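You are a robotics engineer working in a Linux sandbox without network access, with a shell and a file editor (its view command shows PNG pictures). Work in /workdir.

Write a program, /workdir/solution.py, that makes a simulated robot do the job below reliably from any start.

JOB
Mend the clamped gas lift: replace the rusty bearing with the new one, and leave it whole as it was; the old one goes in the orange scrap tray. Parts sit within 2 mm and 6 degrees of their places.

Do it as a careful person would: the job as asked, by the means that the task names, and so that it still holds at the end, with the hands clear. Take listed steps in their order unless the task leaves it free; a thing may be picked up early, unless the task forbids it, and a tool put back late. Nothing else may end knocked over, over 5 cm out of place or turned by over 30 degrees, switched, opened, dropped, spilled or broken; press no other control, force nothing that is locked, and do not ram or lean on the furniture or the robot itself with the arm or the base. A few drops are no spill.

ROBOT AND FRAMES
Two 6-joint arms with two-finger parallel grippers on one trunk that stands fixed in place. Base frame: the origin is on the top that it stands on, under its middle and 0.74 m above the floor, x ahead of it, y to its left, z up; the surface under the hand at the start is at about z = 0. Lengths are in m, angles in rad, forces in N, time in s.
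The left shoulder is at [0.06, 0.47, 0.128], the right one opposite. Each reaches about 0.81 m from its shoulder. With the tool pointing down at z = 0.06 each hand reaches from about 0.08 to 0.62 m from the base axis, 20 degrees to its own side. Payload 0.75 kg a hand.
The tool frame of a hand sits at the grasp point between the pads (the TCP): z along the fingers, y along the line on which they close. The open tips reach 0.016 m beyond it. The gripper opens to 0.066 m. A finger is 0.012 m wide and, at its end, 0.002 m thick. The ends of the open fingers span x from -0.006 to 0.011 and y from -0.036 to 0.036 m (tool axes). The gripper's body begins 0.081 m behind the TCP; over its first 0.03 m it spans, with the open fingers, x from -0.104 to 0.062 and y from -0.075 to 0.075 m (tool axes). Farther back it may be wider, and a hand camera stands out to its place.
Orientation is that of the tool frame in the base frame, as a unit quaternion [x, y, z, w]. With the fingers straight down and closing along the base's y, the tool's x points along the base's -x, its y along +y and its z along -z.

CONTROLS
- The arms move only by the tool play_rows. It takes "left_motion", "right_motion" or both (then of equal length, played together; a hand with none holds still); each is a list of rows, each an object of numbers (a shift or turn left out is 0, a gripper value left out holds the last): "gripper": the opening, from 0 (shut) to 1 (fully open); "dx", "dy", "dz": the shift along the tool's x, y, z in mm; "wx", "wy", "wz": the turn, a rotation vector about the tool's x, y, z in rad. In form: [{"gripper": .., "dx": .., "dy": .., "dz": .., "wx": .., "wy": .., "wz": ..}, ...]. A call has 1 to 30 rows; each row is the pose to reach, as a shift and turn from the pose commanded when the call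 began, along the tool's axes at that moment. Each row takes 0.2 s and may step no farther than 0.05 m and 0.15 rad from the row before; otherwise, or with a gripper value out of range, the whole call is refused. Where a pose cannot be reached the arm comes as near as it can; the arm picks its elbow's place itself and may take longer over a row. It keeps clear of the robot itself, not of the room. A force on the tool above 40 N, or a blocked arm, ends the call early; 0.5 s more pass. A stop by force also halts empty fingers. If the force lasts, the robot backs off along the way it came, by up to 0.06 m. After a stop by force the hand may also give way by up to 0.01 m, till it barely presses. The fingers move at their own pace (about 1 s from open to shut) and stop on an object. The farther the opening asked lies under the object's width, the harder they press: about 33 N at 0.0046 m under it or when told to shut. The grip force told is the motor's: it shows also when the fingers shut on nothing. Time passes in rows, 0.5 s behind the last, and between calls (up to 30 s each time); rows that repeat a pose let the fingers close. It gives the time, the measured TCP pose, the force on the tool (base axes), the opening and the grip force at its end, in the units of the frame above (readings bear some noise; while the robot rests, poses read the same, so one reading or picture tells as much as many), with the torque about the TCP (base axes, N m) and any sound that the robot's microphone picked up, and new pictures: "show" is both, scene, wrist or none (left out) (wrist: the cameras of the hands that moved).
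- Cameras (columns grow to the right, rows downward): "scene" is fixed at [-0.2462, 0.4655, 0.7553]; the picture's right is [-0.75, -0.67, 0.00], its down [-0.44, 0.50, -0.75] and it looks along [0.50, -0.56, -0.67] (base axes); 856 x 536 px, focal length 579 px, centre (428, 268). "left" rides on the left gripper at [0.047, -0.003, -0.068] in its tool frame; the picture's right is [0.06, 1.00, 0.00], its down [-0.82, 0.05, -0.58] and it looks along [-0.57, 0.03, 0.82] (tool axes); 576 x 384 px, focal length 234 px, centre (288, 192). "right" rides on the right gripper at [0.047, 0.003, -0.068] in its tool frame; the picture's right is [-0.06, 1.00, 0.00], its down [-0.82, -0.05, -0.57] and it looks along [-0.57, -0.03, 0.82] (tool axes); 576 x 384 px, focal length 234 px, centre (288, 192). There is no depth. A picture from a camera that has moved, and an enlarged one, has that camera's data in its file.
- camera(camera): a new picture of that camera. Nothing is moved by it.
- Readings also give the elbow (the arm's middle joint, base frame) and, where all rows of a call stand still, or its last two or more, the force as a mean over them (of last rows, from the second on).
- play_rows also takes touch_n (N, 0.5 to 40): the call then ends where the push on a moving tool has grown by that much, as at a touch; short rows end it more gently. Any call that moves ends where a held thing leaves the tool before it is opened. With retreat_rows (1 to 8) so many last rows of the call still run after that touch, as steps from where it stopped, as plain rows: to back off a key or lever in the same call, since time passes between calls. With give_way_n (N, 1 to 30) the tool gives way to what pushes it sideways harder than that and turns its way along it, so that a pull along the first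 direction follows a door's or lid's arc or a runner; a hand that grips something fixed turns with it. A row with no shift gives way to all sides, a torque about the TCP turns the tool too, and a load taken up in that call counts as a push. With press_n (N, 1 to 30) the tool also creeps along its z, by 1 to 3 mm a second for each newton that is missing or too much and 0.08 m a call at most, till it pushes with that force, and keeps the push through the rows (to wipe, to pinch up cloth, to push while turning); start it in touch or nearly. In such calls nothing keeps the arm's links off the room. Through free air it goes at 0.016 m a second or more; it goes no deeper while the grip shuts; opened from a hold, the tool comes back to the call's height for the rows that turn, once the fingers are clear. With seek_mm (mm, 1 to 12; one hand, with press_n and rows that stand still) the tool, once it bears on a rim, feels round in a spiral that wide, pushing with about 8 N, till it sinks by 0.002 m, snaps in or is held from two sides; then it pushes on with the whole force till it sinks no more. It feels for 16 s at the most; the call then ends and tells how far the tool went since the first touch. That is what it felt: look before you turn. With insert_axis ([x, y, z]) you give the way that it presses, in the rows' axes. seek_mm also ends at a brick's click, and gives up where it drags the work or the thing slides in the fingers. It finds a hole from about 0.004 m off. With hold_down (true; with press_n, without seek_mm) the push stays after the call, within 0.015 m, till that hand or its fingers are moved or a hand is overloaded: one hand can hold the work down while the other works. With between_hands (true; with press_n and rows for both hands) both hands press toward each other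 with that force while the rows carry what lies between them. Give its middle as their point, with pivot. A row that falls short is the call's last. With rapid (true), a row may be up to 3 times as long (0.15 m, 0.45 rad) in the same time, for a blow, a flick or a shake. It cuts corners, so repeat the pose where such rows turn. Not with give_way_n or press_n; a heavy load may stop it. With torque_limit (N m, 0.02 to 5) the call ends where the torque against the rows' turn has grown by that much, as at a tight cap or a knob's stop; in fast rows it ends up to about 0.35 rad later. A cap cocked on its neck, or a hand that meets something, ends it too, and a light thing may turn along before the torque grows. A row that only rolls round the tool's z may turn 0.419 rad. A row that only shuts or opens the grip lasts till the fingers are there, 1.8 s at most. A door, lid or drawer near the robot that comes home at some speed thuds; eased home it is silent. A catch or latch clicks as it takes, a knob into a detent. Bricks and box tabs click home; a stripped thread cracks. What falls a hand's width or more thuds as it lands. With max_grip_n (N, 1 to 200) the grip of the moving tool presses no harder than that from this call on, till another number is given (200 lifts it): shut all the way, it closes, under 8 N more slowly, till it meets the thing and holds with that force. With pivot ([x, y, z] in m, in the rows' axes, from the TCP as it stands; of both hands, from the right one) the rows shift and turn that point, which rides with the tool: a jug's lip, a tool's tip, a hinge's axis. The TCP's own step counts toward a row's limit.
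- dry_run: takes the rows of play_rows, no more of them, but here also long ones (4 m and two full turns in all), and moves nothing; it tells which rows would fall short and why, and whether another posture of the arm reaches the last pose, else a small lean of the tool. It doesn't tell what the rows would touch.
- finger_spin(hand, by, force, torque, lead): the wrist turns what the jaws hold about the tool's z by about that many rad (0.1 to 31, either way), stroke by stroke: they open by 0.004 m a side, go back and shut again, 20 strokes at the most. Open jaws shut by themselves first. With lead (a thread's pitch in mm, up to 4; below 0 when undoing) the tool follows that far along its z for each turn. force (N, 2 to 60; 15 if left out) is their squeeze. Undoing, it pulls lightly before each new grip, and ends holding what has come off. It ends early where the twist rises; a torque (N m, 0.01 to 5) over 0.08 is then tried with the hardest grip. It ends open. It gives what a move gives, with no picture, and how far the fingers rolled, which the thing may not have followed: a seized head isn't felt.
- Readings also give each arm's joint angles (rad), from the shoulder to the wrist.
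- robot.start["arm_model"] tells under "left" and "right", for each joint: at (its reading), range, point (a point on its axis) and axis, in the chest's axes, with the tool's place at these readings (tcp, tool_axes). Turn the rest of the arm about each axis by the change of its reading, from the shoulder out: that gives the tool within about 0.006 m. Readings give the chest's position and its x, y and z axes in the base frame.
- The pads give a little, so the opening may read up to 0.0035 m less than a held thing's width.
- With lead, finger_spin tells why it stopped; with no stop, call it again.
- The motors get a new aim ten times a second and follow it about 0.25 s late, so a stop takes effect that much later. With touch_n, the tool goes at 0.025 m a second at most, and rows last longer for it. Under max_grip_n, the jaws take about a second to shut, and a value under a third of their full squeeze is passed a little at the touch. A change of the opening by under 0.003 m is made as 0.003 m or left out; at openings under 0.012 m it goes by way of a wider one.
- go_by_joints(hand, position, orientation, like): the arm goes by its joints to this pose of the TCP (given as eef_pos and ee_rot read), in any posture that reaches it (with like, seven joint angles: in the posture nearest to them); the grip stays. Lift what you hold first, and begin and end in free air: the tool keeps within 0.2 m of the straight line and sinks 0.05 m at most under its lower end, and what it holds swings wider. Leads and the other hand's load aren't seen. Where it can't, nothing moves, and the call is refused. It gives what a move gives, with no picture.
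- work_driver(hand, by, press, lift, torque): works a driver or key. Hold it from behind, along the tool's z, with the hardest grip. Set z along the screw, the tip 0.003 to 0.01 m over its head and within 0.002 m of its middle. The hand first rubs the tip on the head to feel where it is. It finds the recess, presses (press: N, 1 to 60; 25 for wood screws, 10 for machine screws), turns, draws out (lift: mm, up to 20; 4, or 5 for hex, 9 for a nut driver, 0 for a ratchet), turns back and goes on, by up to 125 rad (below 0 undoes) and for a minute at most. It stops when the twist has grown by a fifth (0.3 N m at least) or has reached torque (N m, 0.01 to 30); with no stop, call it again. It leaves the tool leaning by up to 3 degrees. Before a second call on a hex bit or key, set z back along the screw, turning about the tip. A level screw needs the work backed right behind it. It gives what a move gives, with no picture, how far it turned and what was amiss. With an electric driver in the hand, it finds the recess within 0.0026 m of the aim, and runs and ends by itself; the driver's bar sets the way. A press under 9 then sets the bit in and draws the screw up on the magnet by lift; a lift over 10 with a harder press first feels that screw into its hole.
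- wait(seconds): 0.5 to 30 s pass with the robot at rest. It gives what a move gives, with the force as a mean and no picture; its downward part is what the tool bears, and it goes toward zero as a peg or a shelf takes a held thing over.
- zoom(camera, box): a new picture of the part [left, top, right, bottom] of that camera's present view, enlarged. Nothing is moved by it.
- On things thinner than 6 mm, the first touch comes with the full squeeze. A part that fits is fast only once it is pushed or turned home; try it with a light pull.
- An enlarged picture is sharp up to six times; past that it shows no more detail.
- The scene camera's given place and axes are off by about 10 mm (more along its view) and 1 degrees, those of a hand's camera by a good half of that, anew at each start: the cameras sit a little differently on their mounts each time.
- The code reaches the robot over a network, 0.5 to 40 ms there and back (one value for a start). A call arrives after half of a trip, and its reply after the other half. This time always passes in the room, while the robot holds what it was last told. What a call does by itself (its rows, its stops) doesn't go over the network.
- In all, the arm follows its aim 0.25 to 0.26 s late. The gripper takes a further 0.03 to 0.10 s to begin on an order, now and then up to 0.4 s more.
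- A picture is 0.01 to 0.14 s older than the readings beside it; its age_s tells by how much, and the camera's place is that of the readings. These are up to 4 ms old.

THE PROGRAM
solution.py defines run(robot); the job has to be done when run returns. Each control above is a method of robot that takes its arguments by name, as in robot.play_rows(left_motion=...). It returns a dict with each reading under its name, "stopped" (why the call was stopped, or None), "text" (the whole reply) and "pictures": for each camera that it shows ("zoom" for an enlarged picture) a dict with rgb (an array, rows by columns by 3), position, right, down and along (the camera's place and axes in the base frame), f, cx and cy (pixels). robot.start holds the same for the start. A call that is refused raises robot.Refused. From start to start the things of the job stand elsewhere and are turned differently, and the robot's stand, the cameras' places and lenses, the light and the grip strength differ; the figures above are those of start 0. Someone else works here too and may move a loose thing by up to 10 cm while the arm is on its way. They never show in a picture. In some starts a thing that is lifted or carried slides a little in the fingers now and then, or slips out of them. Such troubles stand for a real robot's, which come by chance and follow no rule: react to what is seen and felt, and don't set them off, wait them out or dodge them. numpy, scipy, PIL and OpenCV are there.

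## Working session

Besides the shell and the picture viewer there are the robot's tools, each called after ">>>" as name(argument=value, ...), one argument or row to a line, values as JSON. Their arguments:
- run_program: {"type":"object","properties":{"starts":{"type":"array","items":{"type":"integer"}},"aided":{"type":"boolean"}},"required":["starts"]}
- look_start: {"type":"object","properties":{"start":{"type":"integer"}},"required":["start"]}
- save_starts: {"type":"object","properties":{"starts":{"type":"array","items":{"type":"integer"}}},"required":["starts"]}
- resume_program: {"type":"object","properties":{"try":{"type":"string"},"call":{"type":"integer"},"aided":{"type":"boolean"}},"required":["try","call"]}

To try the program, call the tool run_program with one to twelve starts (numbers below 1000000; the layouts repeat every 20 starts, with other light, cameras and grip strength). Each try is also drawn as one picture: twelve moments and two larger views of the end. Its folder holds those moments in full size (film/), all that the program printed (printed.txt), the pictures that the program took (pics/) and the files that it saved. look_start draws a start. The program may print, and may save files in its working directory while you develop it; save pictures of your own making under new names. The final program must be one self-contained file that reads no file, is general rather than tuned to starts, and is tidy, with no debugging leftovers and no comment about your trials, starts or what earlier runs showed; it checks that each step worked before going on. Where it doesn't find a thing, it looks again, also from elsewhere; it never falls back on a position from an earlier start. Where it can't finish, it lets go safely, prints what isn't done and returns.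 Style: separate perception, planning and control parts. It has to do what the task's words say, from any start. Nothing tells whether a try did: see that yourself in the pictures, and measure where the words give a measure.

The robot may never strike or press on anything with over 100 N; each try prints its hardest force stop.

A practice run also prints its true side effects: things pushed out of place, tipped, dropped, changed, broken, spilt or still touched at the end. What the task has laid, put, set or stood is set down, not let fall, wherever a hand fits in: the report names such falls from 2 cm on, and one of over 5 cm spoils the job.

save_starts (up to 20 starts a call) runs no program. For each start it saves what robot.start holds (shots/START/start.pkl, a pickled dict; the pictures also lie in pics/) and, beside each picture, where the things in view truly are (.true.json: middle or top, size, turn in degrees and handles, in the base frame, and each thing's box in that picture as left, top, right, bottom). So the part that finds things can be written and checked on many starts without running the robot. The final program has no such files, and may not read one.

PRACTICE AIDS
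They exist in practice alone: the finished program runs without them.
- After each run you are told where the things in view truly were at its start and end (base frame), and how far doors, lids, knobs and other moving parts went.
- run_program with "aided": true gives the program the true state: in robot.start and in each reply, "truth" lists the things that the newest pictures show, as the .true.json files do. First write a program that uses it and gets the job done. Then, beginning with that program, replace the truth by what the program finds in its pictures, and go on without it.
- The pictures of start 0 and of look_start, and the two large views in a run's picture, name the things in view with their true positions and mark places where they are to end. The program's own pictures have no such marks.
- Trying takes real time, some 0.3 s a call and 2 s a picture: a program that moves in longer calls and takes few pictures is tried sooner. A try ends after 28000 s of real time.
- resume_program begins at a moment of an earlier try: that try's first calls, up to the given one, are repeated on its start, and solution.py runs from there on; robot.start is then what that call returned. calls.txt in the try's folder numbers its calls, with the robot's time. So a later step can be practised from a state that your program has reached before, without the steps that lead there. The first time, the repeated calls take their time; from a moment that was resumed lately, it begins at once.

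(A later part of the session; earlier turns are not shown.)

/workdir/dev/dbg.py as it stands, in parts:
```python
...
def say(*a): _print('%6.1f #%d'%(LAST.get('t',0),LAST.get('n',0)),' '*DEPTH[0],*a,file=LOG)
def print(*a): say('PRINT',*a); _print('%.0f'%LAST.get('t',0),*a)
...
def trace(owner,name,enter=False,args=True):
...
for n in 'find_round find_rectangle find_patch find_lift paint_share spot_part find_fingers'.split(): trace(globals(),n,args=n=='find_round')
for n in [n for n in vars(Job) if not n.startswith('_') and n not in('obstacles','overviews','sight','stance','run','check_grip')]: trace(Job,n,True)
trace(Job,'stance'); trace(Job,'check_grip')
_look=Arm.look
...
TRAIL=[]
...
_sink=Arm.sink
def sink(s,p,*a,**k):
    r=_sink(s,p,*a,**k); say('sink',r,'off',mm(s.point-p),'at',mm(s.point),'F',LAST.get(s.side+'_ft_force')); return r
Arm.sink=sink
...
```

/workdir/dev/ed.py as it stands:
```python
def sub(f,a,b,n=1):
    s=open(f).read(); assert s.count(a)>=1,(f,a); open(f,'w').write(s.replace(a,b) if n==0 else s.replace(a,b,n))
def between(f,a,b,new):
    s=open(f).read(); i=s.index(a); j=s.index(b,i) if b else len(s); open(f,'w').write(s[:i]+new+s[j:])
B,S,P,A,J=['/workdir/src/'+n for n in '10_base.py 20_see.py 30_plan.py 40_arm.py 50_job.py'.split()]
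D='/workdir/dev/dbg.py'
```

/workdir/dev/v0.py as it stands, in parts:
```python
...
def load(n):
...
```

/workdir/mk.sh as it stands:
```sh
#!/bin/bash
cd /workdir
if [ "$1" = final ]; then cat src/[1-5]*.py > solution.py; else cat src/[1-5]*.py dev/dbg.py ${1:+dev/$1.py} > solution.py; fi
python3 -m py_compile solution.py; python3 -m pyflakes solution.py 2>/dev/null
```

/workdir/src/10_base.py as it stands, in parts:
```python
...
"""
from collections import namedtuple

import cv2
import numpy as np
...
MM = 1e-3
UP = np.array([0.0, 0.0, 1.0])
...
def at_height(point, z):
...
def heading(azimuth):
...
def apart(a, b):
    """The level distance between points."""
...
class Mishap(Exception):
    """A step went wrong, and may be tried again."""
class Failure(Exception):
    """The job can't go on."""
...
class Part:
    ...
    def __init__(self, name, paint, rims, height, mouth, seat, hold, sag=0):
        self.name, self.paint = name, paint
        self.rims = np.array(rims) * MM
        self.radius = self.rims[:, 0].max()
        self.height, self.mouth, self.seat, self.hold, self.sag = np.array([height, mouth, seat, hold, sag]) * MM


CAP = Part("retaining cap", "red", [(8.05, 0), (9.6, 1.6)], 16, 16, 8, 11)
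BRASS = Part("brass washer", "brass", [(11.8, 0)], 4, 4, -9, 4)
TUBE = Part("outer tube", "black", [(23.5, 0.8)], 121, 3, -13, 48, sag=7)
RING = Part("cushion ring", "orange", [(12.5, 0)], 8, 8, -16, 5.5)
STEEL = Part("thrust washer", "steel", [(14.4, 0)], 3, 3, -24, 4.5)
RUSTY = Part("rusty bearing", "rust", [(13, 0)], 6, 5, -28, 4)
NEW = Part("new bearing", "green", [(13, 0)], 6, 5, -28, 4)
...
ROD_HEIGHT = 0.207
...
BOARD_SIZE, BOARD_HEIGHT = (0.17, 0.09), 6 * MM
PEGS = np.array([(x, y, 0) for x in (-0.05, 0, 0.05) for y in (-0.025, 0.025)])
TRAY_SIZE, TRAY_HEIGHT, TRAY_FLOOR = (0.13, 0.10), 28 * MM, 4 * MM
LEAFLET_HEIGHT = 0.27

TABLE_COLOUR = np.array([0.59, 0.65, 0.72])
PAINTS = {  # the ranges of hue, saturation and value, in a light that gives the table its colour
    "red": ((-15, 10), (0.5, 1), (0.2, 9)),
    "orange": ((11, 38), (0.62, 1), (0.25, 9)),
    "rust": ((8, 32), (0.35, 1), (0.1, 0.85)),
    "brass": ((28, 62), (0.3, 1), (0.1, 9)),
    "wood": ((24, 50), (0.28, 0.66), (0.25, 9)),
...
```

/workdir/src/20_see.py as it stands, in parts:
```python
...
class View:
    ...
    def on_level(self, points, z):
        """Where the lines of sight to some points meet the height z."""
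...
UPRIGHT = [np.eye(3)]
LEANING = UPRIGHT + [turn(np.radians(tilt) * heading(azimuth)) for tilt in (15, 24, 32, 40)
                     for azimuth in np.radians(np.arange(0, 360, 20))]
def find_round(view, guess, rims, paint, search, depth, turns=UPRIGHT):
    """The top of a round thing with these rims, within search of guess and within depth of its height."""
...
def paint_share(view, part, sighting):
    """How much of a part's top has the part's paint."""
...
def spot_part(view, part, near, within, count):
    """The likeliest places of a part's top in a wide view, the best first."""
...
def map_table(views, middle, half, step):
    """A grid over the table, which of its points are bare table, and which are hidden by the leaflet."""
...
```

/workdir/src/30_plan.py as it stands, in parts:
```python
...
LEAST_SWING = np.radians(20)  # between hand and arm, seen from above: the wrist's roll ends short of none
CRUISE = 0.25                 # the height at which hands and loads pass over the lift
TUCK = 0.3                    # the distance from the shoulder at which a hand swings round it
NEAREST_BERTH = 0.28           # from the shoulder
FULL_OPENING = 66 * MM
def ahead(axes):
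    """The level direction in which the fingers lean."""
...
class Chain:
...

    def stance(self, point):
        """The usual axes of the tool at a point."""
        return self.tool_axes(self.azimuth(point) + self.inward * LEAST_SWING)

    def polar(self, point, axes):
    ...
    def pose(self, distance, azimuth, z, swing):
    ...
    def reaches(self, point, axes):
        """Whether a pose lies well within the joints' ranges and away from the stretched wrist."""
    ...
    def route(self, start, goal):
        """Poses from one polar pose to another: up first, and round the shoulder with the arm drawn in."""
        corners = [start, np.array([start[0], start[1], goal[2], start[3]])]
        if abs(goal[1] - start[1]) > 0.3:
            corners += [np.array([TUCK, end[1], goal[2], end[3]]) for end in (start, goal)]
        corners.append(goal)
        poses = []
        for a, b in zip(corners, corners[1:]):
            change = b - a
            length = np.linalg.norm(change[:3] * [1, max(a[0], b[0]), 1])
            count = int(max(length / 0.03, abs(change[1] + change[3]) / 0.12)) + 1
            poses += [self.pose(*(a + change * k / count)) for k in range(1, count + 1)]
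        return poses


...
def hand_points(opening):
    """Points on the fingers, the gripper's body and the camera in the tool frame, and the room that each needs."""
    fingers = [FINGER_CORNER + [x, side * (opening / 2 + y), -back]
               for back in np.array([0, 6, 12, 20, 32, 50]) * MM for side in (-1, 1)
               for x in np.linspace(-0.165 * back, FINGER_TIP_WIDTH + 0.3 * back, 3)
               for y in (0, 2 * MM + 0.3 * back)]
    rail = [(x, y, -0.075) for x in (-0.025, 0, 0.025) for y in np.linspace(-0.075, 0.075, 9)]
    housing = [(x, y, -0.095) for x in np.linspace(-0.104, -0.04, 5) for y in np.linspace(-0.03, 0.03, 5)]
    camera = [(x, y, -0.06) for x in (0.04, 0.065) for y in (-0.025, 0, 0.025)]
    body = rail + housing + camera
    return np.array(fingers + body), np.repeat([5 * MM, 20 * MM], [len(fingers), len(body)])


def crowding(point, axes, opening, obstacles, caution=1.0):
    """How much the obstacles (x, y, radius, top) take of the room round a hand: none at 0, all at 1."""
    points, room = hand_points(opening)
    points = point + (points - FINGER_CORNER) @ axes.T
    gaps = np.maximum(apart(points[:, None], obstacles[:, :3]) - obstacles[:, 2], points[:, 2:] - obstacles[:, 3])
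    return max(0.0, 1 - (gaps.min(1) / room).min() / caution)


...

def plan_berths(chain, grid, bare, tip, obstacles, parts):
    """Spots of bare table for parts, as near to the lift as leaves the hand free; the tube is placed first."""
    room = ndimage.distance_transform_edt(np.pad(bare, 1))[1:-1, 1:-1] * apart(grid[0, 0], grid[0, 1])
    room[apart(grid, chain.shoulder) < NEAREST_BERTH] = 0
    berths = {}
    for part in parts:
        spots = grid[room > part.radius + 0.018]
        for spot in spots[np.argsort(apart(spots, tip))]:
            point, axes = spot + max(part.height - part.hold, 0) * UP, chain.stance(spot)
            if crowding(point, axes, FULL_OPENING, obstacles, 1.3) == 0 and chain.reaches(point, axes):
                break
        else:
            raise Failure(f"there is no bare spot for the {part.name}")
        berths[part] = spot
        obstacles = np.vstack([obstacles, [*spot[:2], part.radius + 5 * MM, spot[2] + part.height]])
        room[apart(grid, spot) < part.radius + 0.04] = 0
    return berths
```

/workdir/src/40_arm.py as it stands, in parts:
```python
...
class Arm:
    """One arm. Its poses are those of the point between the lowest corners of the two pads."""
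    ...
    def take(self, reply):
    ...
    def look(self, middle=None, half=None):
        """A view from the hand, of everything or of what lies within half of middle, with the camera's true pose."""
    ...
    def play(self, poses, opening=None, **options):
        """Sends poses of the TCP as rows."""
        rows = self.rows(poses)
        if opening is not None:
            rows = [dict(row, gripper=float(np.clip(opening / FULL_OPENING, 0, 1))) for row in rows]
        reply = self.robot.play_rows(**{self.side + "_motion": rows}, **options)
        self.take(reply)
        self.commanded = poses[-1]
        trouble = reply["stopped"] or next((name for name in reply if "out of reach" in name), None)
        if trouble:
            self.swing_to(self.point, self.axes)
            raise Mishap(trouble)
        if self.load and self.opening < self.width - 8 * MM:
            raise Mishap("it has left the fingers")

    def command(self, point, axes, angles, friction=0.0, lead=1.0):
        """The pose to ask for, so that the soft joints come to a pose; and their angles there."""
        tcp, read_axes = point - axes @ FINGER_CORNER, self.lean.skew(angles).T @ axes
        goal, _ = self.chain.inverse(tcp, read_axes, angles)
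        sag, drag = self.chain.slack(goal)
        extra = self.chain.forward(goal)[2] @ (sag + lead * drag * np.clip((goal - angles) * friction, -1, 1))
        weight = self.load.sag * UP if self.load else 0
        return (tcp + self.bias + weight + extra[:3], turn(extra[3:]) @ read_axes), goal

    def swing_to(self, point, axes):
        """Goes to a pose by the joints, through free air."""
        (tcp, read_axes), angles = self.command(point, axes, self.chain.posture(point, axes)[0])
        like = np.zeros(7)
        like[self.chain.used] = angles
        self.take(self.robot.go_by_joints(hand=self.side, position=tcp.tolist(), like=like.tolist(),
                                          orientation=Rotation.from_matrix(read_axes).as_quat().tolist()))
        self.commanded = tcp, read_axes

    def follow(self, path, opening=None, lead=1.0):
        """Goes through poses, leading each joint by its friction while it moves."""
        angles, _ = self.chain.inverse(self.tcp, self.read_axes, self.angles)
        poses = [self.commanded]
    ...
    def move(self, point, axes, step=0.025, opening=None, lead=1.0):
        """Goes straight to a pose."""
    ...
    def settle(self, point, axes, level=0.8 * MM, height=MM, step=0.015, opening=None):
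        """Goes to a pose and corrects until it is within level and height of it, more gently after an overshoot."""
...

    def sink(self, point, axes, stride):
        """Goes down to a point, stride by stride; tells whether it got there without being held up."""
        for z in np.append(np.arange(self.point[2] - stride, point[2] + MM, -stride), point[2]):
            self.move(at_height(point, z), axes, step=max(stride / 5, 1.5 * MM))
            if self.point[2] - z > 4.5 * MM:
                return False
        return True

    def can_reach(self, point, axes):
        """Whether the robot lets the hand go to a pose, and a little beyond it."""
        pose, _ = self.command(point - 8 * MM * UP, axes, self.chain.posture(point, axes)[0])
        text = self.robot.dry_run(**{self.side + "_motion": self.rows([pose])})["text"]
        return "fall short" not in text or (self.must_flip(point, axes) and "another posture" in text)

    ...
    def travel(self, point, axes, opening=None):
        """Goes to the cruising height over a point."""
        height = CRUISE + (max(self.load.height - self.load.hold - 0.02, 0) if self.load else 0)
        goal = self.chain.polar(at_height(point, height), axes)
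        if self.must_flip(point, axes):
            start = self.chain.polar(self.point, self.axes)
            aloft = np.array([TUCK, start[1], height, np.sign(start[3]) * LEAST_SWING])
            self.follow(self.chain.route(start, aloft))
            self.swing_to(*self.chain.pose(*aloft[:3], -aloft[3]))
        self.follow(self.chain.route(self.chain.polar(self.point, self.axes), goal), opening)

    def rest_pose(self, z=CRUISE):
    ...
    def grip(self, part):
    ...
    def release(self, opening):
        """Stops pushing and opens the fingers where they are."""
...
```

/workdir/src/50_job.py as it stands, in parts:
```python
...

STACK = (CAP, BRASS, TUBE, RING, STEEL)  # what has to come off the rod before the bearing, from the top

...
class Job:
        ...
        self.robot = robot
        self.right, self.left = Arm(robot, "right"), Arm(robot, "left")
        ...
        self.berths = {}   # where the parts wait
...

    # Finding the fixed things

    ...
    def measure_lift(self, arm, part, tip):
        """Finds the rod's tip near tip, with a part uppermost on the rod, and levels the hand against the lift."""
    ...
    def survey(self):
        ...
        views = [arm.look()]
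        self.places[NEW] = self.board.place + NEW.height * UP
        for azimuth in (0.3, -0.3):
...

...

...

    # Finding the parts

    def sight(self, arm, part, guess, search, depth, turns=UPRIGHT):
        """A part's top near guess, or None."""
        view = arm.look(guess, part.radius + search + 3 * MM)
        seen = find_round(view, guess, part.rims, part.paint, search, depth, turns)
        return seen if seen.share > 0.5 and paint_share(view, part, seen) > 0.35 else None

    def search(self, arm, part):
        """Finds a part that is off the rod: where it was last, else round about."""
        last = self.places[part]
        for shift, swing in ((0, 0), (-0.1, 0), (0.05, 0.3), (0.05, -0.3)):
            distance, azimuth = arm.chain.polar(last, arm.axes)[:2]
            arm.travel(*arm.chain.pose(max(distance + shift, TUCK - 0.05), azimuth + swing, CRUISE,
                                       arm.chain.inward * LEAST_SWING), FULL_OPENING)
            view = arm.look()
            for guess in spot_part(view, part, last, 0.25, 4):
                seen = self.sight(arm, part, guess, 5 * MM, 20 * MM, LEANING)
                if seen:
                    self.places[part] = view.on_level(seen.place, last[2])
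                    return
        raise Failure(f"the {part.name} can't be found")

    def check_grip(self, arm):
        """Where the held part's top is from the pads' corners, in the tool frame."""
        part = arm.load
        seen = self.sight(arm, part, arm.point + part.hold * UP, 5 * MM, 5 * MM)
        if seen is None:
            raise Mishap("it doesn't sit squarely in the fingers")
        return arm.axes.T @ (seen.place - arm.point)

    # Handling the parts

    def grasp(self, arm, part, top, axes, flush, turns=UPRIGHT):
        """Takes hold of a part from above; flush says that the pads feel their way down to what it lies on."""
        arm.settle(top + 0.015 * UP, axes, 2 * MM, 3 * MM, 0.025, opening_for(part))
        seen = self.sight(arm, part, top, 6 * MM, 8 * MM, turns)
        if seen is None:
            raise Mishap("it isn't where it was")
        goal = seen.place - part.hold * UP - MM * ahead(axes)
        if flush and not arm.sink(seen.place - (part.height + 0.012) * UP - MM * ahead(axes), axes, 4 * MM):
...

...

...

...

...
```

```bash
cd /workdir/dev; cat > p1.py <<'E'
from ed import *
sub(B,'"brass": ((28, 62), (0.3, 1), (0.1, 9))','"brass": ((33, 56), (0.58, 1), (0.1, 9))')
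sub(B,'"orange": ((11, 38), (0.62, 1), (0.25, 9))','"orange": ((11, 33), (0.62, 1), (0.25, 9))')
sub(B,'"rust": ((8, 32), (0.35, 1), (0.1, 0.85))','"rust": ((10, 28), (0.4, 0.8), (0.1, 0.85))')
sub(B,'[(12.5, 0)], 8, 8, -16, 5.5)','[(12.5, 0)], 8, 8, -16, 5)')
sub(B,'''        self.height, self.mouth, self.seat, self.hold, self.sag = np.array([height, mouth, seat, hold, sag]) * MM
''','''        self.height, self.mouth, self.seat, self.hold, self.sag = np.array([height, mouth, seat, hold, sag]) * MM
        self.opening = 2 * self.radius + 9 * MM
        self.hang = max(self.height - self.hold, 0)
''')
sub(B,'LEAFLET_HEIGHT = 0.27\n','LEAFLET_HEIGHT = 0.27\nTRUNK = (0, 0, 0.055, 1)  # x, y, radius and top\n')
sub(P,'NEAREST_BERTH = 0.28           # from the shoulder','NEAREST_BERTH = 0.28          # from the shoulder')
sub(P,'if abs(goal[1] - start[1]) > 0.3:','if abs(goal[1] - start[1]) > 0.5:')
between(P,'    body = rail + housing','def crowding','''    wrist = [(x, y, z) for x in (-0.04, 0.04) for y in (-0.035, 0, 0.035) for z in np.linspace(-0.25, -0.12, 5)]
    body = rail + housing + camera + wrist
    return np.array(fingers + body), np.repeat([5 * MM, 20 * MM], [len(fingers), len(body)])


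''')
between(P,'def plan_berths',None,'''def rank_berths(chain, grid, bare, tip, obstacles, part):
    """Spots of bare table where a part can wait with room for the hand, those just short of the lift first."""
    room = ndimage.distance_transform_edt(np.pad(bare, 1))[1:-1, 1:-1] * apart(grid[0, 0], grid[0, 1])
    spots = grid[::2, ::2][((room > part.radius + 0.018) & (apart(grid, chain.shoulder) > NEAREST_BERTH))[::2, ::2]]
    spots = spots[(apart(spots[:, None], obstacles[:, :3]) - obstacles[:, 2]).min(1) > part.radius + 0.015]
    beyond = np.maximum(chain.inward * (spots[:, 1] - tip[1]) + 0.03, 0)
    for spot in spots[np.argsort(apart(spots, tip) + 5 * beyond)]:
        point, axes = spot + part.hang * UP, chain.stance(spot)
        near = obstacles[apart(obstacles[:, :3], spot) < 0.25]
        if crowding(point, axes, part.opening, near, 1.3) == 0 and chain.reaches(point, axes):
            yield spot


''')
sub(P,'(gaps.min(1) / room).min() / caution','(gaps / room[:, None]).min(initial=caution) / caution')
sub(A,'''        self.take(self.robot.go_by_joints(hand=self.side, position=tcp.tolist(), like=like.tolist(),
                                          orientation=Rotation.from_matrix(read_axes).as_quat().tolist()))
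        self.commanded = tcp, read_axes
''','''        try:
            self.take(self.robot.go_by_joints(hand=self.side, position=tcp.tolist(), like=like.tolist(),
                                              orientation=Rotation.from_matrix(read_axes).as_quat().tolist()))
        except self.robot.Refused as refusal:
            raise Mishap(str(refusal)) from refusal
        self.commanded = tcp, read_axes
''')
between(A,'        trouble = reply["stopped"]','    def command','''        trouble = reply["stopped"] or next((name for name in reply if "out of reach" in name), None)
        if self.load and self.opening < self.width - 7 * MM or "left the tool" in (trouble or ""):
            self.load, trouble = None, "it has slipped out of the fingers"
        if trouble:
            self.commanded = self.tcp, self.read_axes
            self.swing_to(self.point, self.axes)
            raise Mishap(trouble)

''')
between(A,'    def sink','    def can_reach','''    def sink(self, point, axes, stride, lag=4.5 * MM):
        """Goes down to a point, stride by stride; tells whether it got there without being held up by over lag."""
        for z in np.append(np.arange(self.point[2] - stride, point[2] + MM, -stride), point[2]):
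            self.move(at_height(point, z), axes, step=max(stride / 5, 1.5 * MM))
            if self.point[2] - z > lag:
                return False
        return True

''')
sub(A,'max(self.load.height - self.load.hold - 0.02, 0)','max(self.load.hang - 0.02, 0)')

between(J,'STACK = (','    # Finding the fixed things','''COVERS = (CAP, BRASS, TUBE, RING, STEEL)  # what has to come off the rod before the bearing, from the top


class Job:
    def __init__(self, robot):
        self.robot = robot
        self.right, self.left = Arm(robot, "right"), Arm(robot, "left")
        self.tips = {}   # the rod's tip, as each arm has it
        self.stack = {part: part.seat for part in COVERS + (RUSTY,)}  # what is on the rod, and how far over its tip
        self.seats = {}  # how far over the tip the parts were seen in the whole lift
        self.loose = {}  # the tops of the parts that are off the rod
        self.board = self.tray = self.table = None
        self.leaflet = np.zeros((0, 3))

''')
between(J,'        self.places[NEW] = self.board','    def stance','''        self.loose[NEW] = self.board.place + NEW.height * UP
        for azimuth in (0.3, -0.3):
            arm.travel(*arm.chain.pose(TUCK, azimuth, CRUISE, LEAST_SWING))
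            views.append(arm.look())
        self.measure_lift(arm, CAP, tip)
        grid, bare, paper = map_table(views + [arm.look()], arm.chain.shoulder + [0.3, 0.3, 0], 0.45, 5 * MM)
        self.table, self.leaflet = (grid, bare), grid[::4, ::4][paper[::4, ::4]]

    # Choosing places and stances

    def level(self, arm):
        """The height of the table, as an arm has it."""
        return self.board.place[2] - BOARD_HEIGHT if arm is self.right else self.tips[arm][2] - ROD_HEIGHT

    def obstacles(self, but=None):
        """What stands on the table, as upright cylinders: x, y, radius and top."""
        tip = self.tips[self.right]
        rows = [TRUNK, (*tip[:2], 0.03, ROD_HEIGHT + CAP.seat), (*tip[:2], 0.05, 0.045)]
        rows += [(*peg[:2], radius * MM, self.board.place[2] + top * MM) for radius, top in ((7, 12), (3, 20))
                 for peg in self.board.place + PEGS @ self.board.axes.T]
        rows += [(*top[:2], part.radius, top[2]) for part, top in self.loose.items() if part is not but]
        rows += [(*point[:2], 0.01, LEAFLET_HEIGHT) for point in self.leaflet]
        return np.array(rows)

    def berths(self, part):
        """The spots where a part can wait, the best first; the best one for the tube is kept free for it."""
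        obstacles = self.obstacles(part)
        if part is not TUBE and TUBE in self.stack:
            for spot in islice(self.berths(TUBE), 1):
                obstacles = np.vstack([obstacles, (*spot[:2], TUBE.radius + 5 * MM, TUBE.height)])
        return rank_berths(self.right.chain, *self.table, self.tips[self.right], obstacles, part)

''')
sub(B,'from collections import namedtuple\n','from collections import namedtuple\nfrom itertools import islice\n')
between(J,'    # Finding the parts',None,'''    # Finding the parts

    def sight(self, arm, part, guess, search, depth, turns=UPRIGHT):
        """A part's top near guess, or None."""
        view = arm.look(guess, part.radius + search + 3 * MM)
        seen = find_round(view, guess, part.rims, part.paint, search, depth, turns)
        return seen if seen.share > 0.5 and paint_share(view, part, seen) > 0.35 else None

    def hover(self, arm, part, top, axes, turns=UPRIGHT):
        """Brings the open fingers just over a part's top, and sights it from there."""
        arm.settle(top + 0.015 * UP, axes, 2 * MM, 3 * MM, 0.025, part.opening)
        seen = self.sight(arm, part, top, 6 * MM, 8 * MM, turns)
        if seen is None:
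            raise Mishap("it isn't where it should be")
        return seen

    def look_on_rod(self, arm, part):
        """Notes whether a part is on the rod, and how high."""
        tip = self.tips[arm]
        axes = arm.chain.stance(tip)
        arm.travel(tip, axes, part.opening)
        arm.move(tip + (part.mouth + 0.015) * UP, axes)
        seen = self.sight(arm, part, tip + (part.seat + part.mouth) / 2 * UP, 4 * MM, (part.mouth - part.seat) / 2 + 2 * MM)
        self.stack.pop(part, None)
        if seen:
            self.stack[part] = seen.place[2] - tip[2]
            self.loose.pop(part, None)

    def search(self, arm, part):
        """Finds a part that is off the rod: where it was last, else round about."""
        last = self.loose[part]
        for shift, swing in ((0, 0), (-0.1, 0), (0.05, 0.3), (0.05, -0.3)):
            distance, azimuth = arm.chain.polar(last, arm.axes)[:2]
            arm.travel(*arm.chain.pose(max(distance + shift, TUCK - 0.05), azimuth + swing, CRUISE,
                                       arm.chain.inward * LEAST_SWING), FULL_OPENING)
            view = arm.look()
            for guess in spot_part(view, part, last, 0.25, 4):
                seen = self.sight(arm, part, guess, 5 * MM, 20 * MM, LEANING)
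                if seen:
                    self.loose[part] = view.on_level(seen.place, last[2])
                    return
        raise Failure(f"the {part.name} can't be found")

    def check_grip(self, arm):
        """Where the held part's top is from the pads' corners, in the tool frame."""
        part = arm.load
        seen = self.sight(arm, part, arm.point + part.hold * UP, 5 * MM, 5 * MM)
        if seen is None:
            raise Mishap("it doesn't sit squarely in the fingers")
        return arm.axes.T @ (seen.place - arm.point)

    # Handling the parts

    def grasp(self, arm, part, top, axes, flush):
        """Takes hold of a part from above; flush says that the pads feel their way down to what it lies on."""
        goal = top - part.hold * UP - MM * ahead(axes)
        if flush and not arm.sink(at_height(goal, top[2] - part.height - 0.012), axes, 4 * MM):
            goal[2] = arm.point[2]
            arm.settle(goal + 2.5 * MM * UP, axes, height=1.5 * MM)
            arm.move(goal - 1.5 * MM * UP, axes, 2 * MM)
        else:
            arm.settle(goal, axes, step=5 * MM)
        arm.grip(part)
        if not -6 * MM < arm.opening - 2 * part.radius < (4 * MM if part is TUBE else MM):
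            arm.release(part.opening)
            raise Mishap("the fingers missed it")
        return goal

    def take_off(self, arm, part):
        """Draws a part off the rod."""
        tip = self.tips[arm]
        axes = arm.chain.stance(tip)
        arm.travel(tip, axes)
        top = self.hover(arm, part, tip + self.stack[part] * UP, axes).place
        if part is CAP and CAP not in self.seats:
            tip = self.tips[arm] = top - CAP.seat * UP
        self.seats.setdefault(part, top[2] - tip[2])
        goal = self.grasp(arm, part, top, axes, part is BRASS and top[2] < tip[2] + part.seat + 3 * MM)
        del self.stack[part]
        arm.move(at_height(goal, tip[2] + part.hang + 0.012), axes, 8 * MM if part is TUBE else 4 * MM)
        self.check_grip(arm)

    def pick_up(self, arm, part):
        """Picks up a part that lies loose; tells whether it lay flat."""
        self.search(arm, part)
        top = self.loose[part]
        axes = self.stance(arm, top - part.hold * UP, part.opening, part)
        arm.travel(top, axes)
        arm.move(top + 0.06 * UP, axes)
        seen = self.sight(arm, part, top, 0.02, 0.02, UPRIGHT if part in (CAP, TUBE) else LEANING)
        if seen is None or seen.place[2] < self.level(arm) - 0.01:
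            raise Mishap("it isn't where it should be")
        flat = seen.axes[2, 2] > np.cos(np.radians(12))
        if not flat:
            axes = self.stance(arm, seen.place - part.hold * UP, part.opening, part, seen.axes[:, 2])
            arm.travel(seen.place, axes)
            arm.move(seen.place + 0.06 * UP, axes)
            seen = self.sight(arm, part, seen.place, 0.02, 0.01, LEANING) or seen
        seen = self.hover(arm, part, seen.place, axes, UPRIGHT if flat else LEANING)
        goal = self.grasp(arm, part, seen.place, axes, part.hang == 0)
        del self.loose[part]
        arm.move(goal + 0.025 * UP, axes, 5 * MM)
        return flat

    def set_down(self, arm, spot, axes):
        """Lowers the held part until the surface near spot bears it, and lets go."""
        part = arm.load
        goal = spot + part.hang * UP
        arm.settle(goal + 0.012 * UP, axes, 3 * MM, 2 * MM, 0.025)
        if arm.sink(goal - 0.025 * UP, axes, 4 * MM):
            raise Mishap("nothing bears it there")
        top = self.loose[part] = arm.point + (part.height - part.hang) * UP
        arm.release(part.opening)
        arm.move(top + 0.03 * UP, axes, 0.01)
        seen = self.sight(arm, part, top, 8 * MM, 10 * MM)
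        if seen:
            self.loose[part] = seen.place

    def lay_aside(self, arm):
        """Sets the held part down on the table."""
        part = arm.load
        for spot in islice(self.berths(part), 40):
            spot, axes = at_height(spot, self.level(arm)), arm.chain.stance(spot)
            if arm.can_reach(spot + part.hang * UP, axes):
                arm.travel(spot, axes)
                return self.set_down(arm, spot, axes)
        raise Failure(f"there is no free spot for the {part.name}")

    def fetch(self, arm, part):
        """Takes a part from wherever it is; one that leans is first laid flat."""
        if part in self.stack:
            self.take_off(arm, part)
        elif not self.pick_up(arm, part):
            self.lay_aside(arm)
            self.pick_up(arm, part)

    def thread(self, arm):
        """Lowers the held part over the rod, down to its seat."""
        part, tip = arm.load, self.tips[arm]
        axes = arm.chain.stance(tip)
        arm.travel(tip, axes)
        held = axes @ self.check_grip(arm)
        arm.settle(tip + (part.height + 8 * MM) * UP - held, axes, 1.5 * MM, 3 * MM)
        if part is TUBE and not arm.sink(tip + (part.mouth + 8 * MM) * UP - held, axes, 15 * MM, 8 * MM):
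            raise Mishap("it doesn't go over the cylinder")
        for shift in np.array([(0, 0, 0), (0, 0, 0), (0, 1, 0), (0, -1, 0), (1, 0, 0), (-1, 0, 0)]) * MM:
            aim = tip + shift - axes @ self.check_grip(arm)
            arm.settle(aim + (part.mouth + 3 * MM) * UP, axes, 0.5 * MM, 1.8 * MM, 3 * MM)
            arm.sink(aim + (part.mouth - 8 * MM) * UP, axes, 3.7 * MM)
            if arm.point[2] < aim[2] + part.mouth - 2.5 * MM:
                break
        else:
            raise Mishap("it doesn't go on the rod")
        if part is CAP:
            self.press(arm, aim + part.seat * UP, axes)
        else:
            arm.sink(aim + (part.seat - 3 * MM) * UP, axes, 7 * MM, 7 * MM)
        self.stack[part] = part.seat
        arm.release(part.opening)

    def press(self, arm, goal, axes):
        arm.move(goal - 0.025 * UP, axes, 3 * MM)
        arm.move(goal, axes, 5 * MM)

    def find_tray(self, arm):
        """Brings the hand over the middle of the tray; gives its axes there."""
        self.tray = self.spot(arm, find_tray, "scrap tray")
        back = self.tray.place - 0.13 * heading(arm.chain.azimuth(self.tray.place))
        arm.travel(back, arm.chain.stance(back))
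        self.tray = find_tray(arm.look(), self.tray.place, 0.22) or self.tray
        axes = self.stance(arm, at_height(self.tray.place, self.level(arm) + TRAY_FLOOR), RUSTY.opening, RUSTY)
        arm.travel(self.tray.place, axes)
        for _ in range(3):
            arm.move(at_height(self.tray.place, self.level(arm) + 0.075), axes)
            tray = find_tray(arm.look(), self.tray.place, 0.2, 0.06)
            if tray is None or apart(tray.place, arm.point) > 0.04:
                break
            self.tray = tray
            if apart(tray.place, arm.point) < 8 * MM:
                return axes
        raise Mishap("the tray isn't where it was")

    # The steps

    def remove(self, arm, part):
        if part in self.stack:
            self.take_off(arm, part)
            self.lay_aside(arm)

    def scrap(self, arm, part):
        self.fetch(arm, part)
        axes = self.find_tray(arm)
        self.set_down(arm, at_height(self.tray.place, self.level(arm) + TRAY_FLOOR), axes)

    def seated(self, part):
        """Whether a part sits on the rod as high as it should; the new bearing is known only from its measures."""
        seat, tolerance = (self.seats[part], 1.5 * MM) if part in self.seats else (part.seat, 4 * MM)
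        return part in self.stack and abs(self.stack[part] - seat) < tolerance

    def mount(self, arm, part):
        if not self.seated(part):
            self.fetch(arm, part)
            self.thread(arm)
            tip = self.tips[arm]
            self.stack[part] = self.hover(arm, part, tip + part.seat * UP, arm.chain.stance(tip)).place[2] - tip[2]
        if not self.seated(part):
            raise Mishap("it doesn't sit in its place")

    def recover(self, arm, part):
        """After a mishap, gets the hand free and empty, and notes what has become of the part."""
        where = arm.point
        if arm.load:
            self.lay_aside(arm)
        elif part not in self.loose:
            self.loose[part] = at_height(where, self.level(arm) + part.height)
            arm.release(part.opening)
            self.look_on_rod(arm, part)

    def persist(self, step, arm, part):
        """Does a step, beginning again after each mishap."""
        for attempt in range(6):
            try:
                if attempt:
                    self.recover(arm, part)
                return step(arm, part)
            except Mishap as mishap:
                print(f"A mishap with the {part.name}: {mishap}")
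        raise Failure(f"the {part.name} can't be handled")

    def run(self):
        right, left = self.right, self.left
        self.survey()
        for part in COVERS:
            self.persist(self.remove, right, part)
        right.travel(*right.rest_pose())
        self.measure_lift(left, RUSTY, self.tips[right])
        self.persist(self.scrap, left, RUSTY)
        left.travel(*left.rest_pose())
        for part in (NEW,) + COVERS[::-1]:
            self.persist(self.mount, right, part)
        right.travel(*right.rest_pose())


def run(robot):
    Job(robot).run()
''')
sub(D,"('obstacles','overviews','sight','stance','run','check_grip')","('obstacles','overviews','sight','stance','run','check_grip','level','berths','seated','persist')")
sub(D,"trace(Job,'stance');","trace(Job,'stance'); trace(Job,'seated');")
sub(D,"    r=_sink(s,p,*a,**k); say('sink',r,","    TRAIL[:]=[]; r=_sink(s,p,*a,**k); say('sink',r,str(TRAIL).replace(',',''),")
E
python3 p1.py; cd ..; ./mk.sh; grep -n "opening_for\|places" src/*.py
```

```text
src/20_see.py:267:    """The likeliest places of a part's top in a wide view, the best first."""
src/30_plan.py:34:        """The TCP, the tool's axes, the Jacobian and the joints' places."""
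src/50_job.py:110:    # Choosing places and stances
```

>>> run_program(
  starts=[0,2,3,4,7,9],
  aided=true,
)

```text
start 0: the program ran to its end; ended at 854 s after 586 calls; force stops 0; side effects: none; picture: runs/020_start0/film.png
truly, at the start (base frame, m): new bearing middle [0.23, -0.131, 0.01], turned -106.0 degrees; outer tube middle [0.25, 0.05, 0.133], turned -90.0 degrees; brass washer middle [0.25, 0.05, 0.196], turned -90.0 degrees; retaining cap middle [0.25, 0.05, 0.207], turned -90.0 degrees; orange scrap tray top [0.119, 0.151, 0.004], turned -100.0 degrees; leaflet middle [0.475, -0.024, 0.133], turned -74.0 degrees; orange scrap tray middle [0.119, 0.151, 0.014], turned -100.0 degrees
truly, at the end (base frame, m): outer tube middle [0.25, 0.05, 0.133], turned -90.0 degrees; brass washer middle [0.25, 0.05, 0.196], turned -113.0 degrees; retaining cap middle [0.25, 0.05, 0.207], turned -90.0 degrees; rusty bearing middle [0.115, 0.143, 0.008], turned -105.0 degrees; orange scrap tray top [0.119, 0.149, 0.004], turned -100.0 degrees
425 A mishap with the cushion ring: it doesn't sit squarely in the fingers
464 A mishap with the cushion ring: the fingers missed it
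492 A mishap with the cushion ring: it doesn't sit squarely in the fingers
533 A mishap with the cushion ring: it doesn't sit squarely in the fingers
614 A mishap with the cushion ring: it isn't where it should be
854 END cpu 74

start 2: the program ran to its end; ended at 539 s after 351 calls; force stops 0; side effects: none; picture: runs/020_start2/film.png
truly, at the start (base frame, m): new bearing middle [0.205, -0.21, 0.022], turned -90.0 degrees; outer tube middle [0.25, -0.05, 0.133], turned -90.0 degrees; brass washer middle [0.25, -0.05, 0.196], turned -90.0 degrees; retaining cap middle [0.25, -0.05, 0.207], turned -90.0 degrees; orange scrap tray top [0.203, 0.181, 0.004], turned -62.0 degrees; orange scrap tray middle [0.203, 0.181, 0.014], turned -62.0 degrees
truly, at the end (base frame, m): rubber bumper middle [0.25, -0.05, 0.135], turned -90.0 degrees; thrust washer middle [0.25, -0.05, 0.171], turned -94.0 degrees; new bearing middle [0.25, -0.05, 0.176], turned -84.0 degrees; thrust washer middle [0.25, -0.05, 0.181], turned -74.0 degrees; cushion ring middle [0.133, -0.143, 0.004], turned -81.0 degrees; outer tube middle [0.137, -0.027, 0.025], turned -144.0 degrees; brass washer middle [0.157, -0.193, 0.002], turned -93.0 degrees; rusty bearing middle [0.205, 0.17, 0.008], turned -90.0 degrees; orange scrap tray top [0.208, 0.177, 0.004], turned -63.0 degrees; orange scrap tray middle [0.208, 0.177, 0.014], turned -63.0 degrees; leaflet middle [0.477, -0.002, 0.133], turned -98.0 degrees
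402 A mishap with the cushion ring: the fingers missed it
429 A mishap with the cushion ring: the fingers missed it
452 A mishap with the cushion ring: the fingers missed it
473 A mishap with the cushion ring: the fingers missed it
504 A mishap with the cushion ring: the fingers missed it
538 A mishap with the cushion ring: the fingers missed it
538 EXC  1193, in run
    self.persist(self.mount, right, part)
    ~~~~~~~~~~~~^^^^^^^^^^^^^^^^^^^^^^^^^
  File "solution.py", line 1181, in persist
    raise Failure(f"the {part.name} can't be handled")
<run_path>.Failure: the cushion ring can't be handled

538 END cpu 71

start 3: the program ran to its end; ended at 868 s after 599 calls; force stops 0; side effects: none; picture: runs/020_start3/film.png
truly, at the start (base frame, m): new bearing middle [0.287, -0.206, 0.015], turned -99.0 degrees; outer tube middle [0.3, 0.0, 0.133], turned -90.0 degrees; brass washer middle [0.3, 0.0, 0.196], turned -90.0 degrees; retaining cap middle [0.3, 0.0, 0.207], turned -90.0 degrees; orange scrap tray top [0.316, 0.17, 0.004], turned -65.0 degrees; orange scrap tray middle [0.316, 0.17, 0.014], turned -65.0 degrees
truly, at the end (base frame, m): outer tube middle [0.301, 0.001, 0.133], turned -93.0 degrees; brass washer middle [0.3, 0.0, 0.196], turned -92.0 degrees; retaining cap middle [0.3, 0.0, 0.207], turned -93.0 degrees; rusty bearing middle [0.321, 0.168, 0.008], turned -67.0 degrees; orange scrap tray top [0.318, 0.169, 0.004], turned -65.0 degrees; orange scrap tray middle [0.318, 0.169, 0.014], turned -65.0 degrees
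551 A mishap with the cushion ring: it doesn't sit squarely in the fingers
633 A mishap with the cushion ring: it doesn't sit in its place
670 A mishap with the cushion ring: it doesn't sit in its place
688 A mishap with the cushion ring: the fingers missed it
868 END cpu 75

start 4: the program ran to its end; ended at 526 s after 354 calls; force stops 0; side effects: none; picture: runs/020_start4/film.png
truly, at the start (base frame, m): new bearing middle [0.255, -0.21, 0.022], turned -90.0 degrees; outer tube middle [0.3, -0.05, 0.133], turned -90.0 degrees; brass washer middle [0.3, -0.05, 0.196], turned -90.0 degrees; retaining cap middle [0.3, -0.05, 0.207], turned -90.0 degrees; orange scrap tray top [0.184, 0.046, 0.004], turned -64.0 degrees
truly, at the end (base frame, m): rubber bumper middle [0.3, -0.05, 0.135], turned -90.0 degrees; thrust washer middle [0.3, -0.05, 0.171], turned -89.0 degrees; new bearing middle [0.3, -0.05, 0.176], turned -83.0 degrees; thrust washer middle [0.3, -0.05, 0.181], turned -77.0 degrees; cushion ring middle [0.178, -0.158, 0.004], turned -65.0 degrees; outer tube middle [0.236, -0.115, 0.064], turned -100.0 degrees; brass washer middle [0.437, -0.157, 0.002], turned -97.0 degrees; retaining cap middle [0.386, -0.118, 0.008], turned -105.0 degrees; rusty bearing middle [0.188, 0.039, 0.008], turned -96.0 degrees; orange scrap tray top [0.187, 0.047, 0.004], turned -65.0 degrees; orange scrap tray middle [0.187, 0.047, 0.014], turned -65.0 degrees; leaflet middle [0.571, 0.019, 0.133], turned -80.0 degrees
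404 A mishap with the cushion ring: the fingers missed it
430 A mishap with the cushion ring: the fingers missed it
456 A mishap with the cushion ring: the fingers missed it
477 A mishap with the cushion ring: the fingers missed it
502 A mishap with the cushion ring: the fingers missed it
526 A mishap with the cushion ring: the fingers missed it
526 EXC  1193, in run
    self.persist(self.mount, right, part)
    ~~~~~~~~~~~~^^^^^^^^^^^^^^^^^^^^^^^^^
  File "solution.py", line 1181, in persist
    raise Failure(f"the {part.name} can't be handled")
<run_path>.Failure: the cushion ring can't be handled

526 END cpu 72

start 7: the program ran to its end; ended at 428 s after 261 calls; force stops 0; side effects: none; picture: runs/020_start7/film.png
truly, at the start (base frame, m): new bearing middle [0.229, -0.306, 0.01], turned -103.0 degrees; outer tube middle [0.25, -0.1, 0.133], turned -90.0 degrees; brass washer middle [0.25, -0.1, 0.196], turned -90.0 degrees; retaining cap middle [0.25, -0.1, 0.207], turned -90.0 degrees; orange scrap tray top [0.203, 0.033, 0.004], turned -97.0 degrees
truly, at the end (base frame, m): rubber bumper middle [0.25, -0.1, 0.135], turned -90.0 degrees; thrust washer middle [0.25, -0.1, 0.171], turned -93.0 degrees; new bearing middle [0.229, -0.306, 0.01], turned -103.0 degrees; thrust washer middle [0.066, -0.169, 0.002], turned -66.0 degrees; cushion ring middle [0.055, -0.131, 0.004], turned -64.0 degrees; outer tube middle [0.193, -0.178, 0.064], turned -96.0 degrees; brass washer middle [0.383, -0.23, 0.002], turned -119.0 degrees; retaining cap middle [0.393, -0.199, 0.008], turned -116.0 degrees; rusty bearing middle [0.205, 0.029, 0.008], turned -93.0 degrees; orange scrap tray top [0.203, 0.032, 0.004], turned -97.0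 degrees; orange scrap tray middle [0.203, 0.032, 0.014], turned -97.0 degrees; leaflet middle [0.444, 0.041, 0.133], turned -103.0 degrees
283 A mishap with the new bearing: right hand out of reach, approached as far as the arm can
312 A mishap with the new bearing: right hand out of reach, approached as far as the arm can
340 A mishap with the new bearing: right hand out of reach, approached as far as the arm can
370 A mishap with the new bearing: right hand out of reach, approached as far as the arm can
399 A mishap with the new bearing: right hand out of reach, approached as far as the arm can
428 A mishap with the new bearing: right hand out of reach, approached as far as the arm can
428 EXC   1193, in run
    self.persist(self.mount, right, part)
    ~~~~~~~~~~~~^^^^^^^^^^^^^^^^^^^^^^^^^
  File "solution.py", line 1181, in persist
    raise Failure(f"the {part.name} can't be handled")
<run_path>.Failure: the new bearing can't be handled

428 END cpu 54

start 9: the program ran to its end; ended at 601 s after 386 calls; force stops 0; side effects: none; picture: runs/020_start9/film.png
truly, at the start (base frame, m): new bearing middle [0.207, -0.285, 0.01], turned -85.0 degrees; outer tube middle [0.25, -0.1, 0.133], turned -90.0 degrees; brass washer middle [0.25, -0.1, 0.196], turned -90.0 degrees; retaining cap middle [0.25, -0.1, 0.207], turned -90.0 degrees; orange scrap tray top [0.202, 0.073, 0.004], turned -118.0 degrees; leaflet middle [0.427, -0.147, 0.133], turned -88.0 degrees
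truly, at the end (base frame, m): rubber bumper middle [0.25, -0.1, 0.135], turned -90.0 degrees; thrust washer middle [0.25, -0.1, 0.171], turned -85.0 degrees; new bearing middle [0.25, -0.1, 0.176], turned -89.0 degrees; thrust washer middle [0.25, -0.1, 0.181], turned -77.0 degrees; cushion ring middle [0.25, -0.1, 0.187], turned -108.0 degrees; outer tube middle [0.123, -0.254, 0.025], turned -19.0 degrees; brass washer middle [0.06, -0.17, 0.002], turned -51.0 degrees; retaining cap middle [0.049, -0.133, 0.008], turned -69.0 degrees; rusty bearing middle [0.202, 0.071, 0.008], turned -88.0 degrees; orange scrap tray top [0.201, 0.072, 0.004], turned -118.0 degrees; leaflet middle [0.427, -0.147, 0.133], turned -88.0 degrees; orange scrap tray middle [0.201, 0.072, 0.014], turned -118.0 degrees
403 A mishap with the cushion ring: the fingers missed it
425 A mishap with the cushion ring: the fingers missed it
450 A mishap with the cushion ring: the fingers missed it
537 A mishap with the outer tube: it doesn't go over the cylinder
580 A mishap with the outer tube: it doesn't sit squarely in the fingers
601 EXC  h_outline
    scores = edge_scores(field, scale * points, placed.normals, step) * near
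             ~~~~~~~~~~~~~~~~~~~~~~~~~~~~~~~~~~~~~~~~~~~~~~~~~~~~~~~~~^~~~~~
ValueError: operands could not be broadcast together with shapes (309,309) (305,305) 

601 END cpu 81
```

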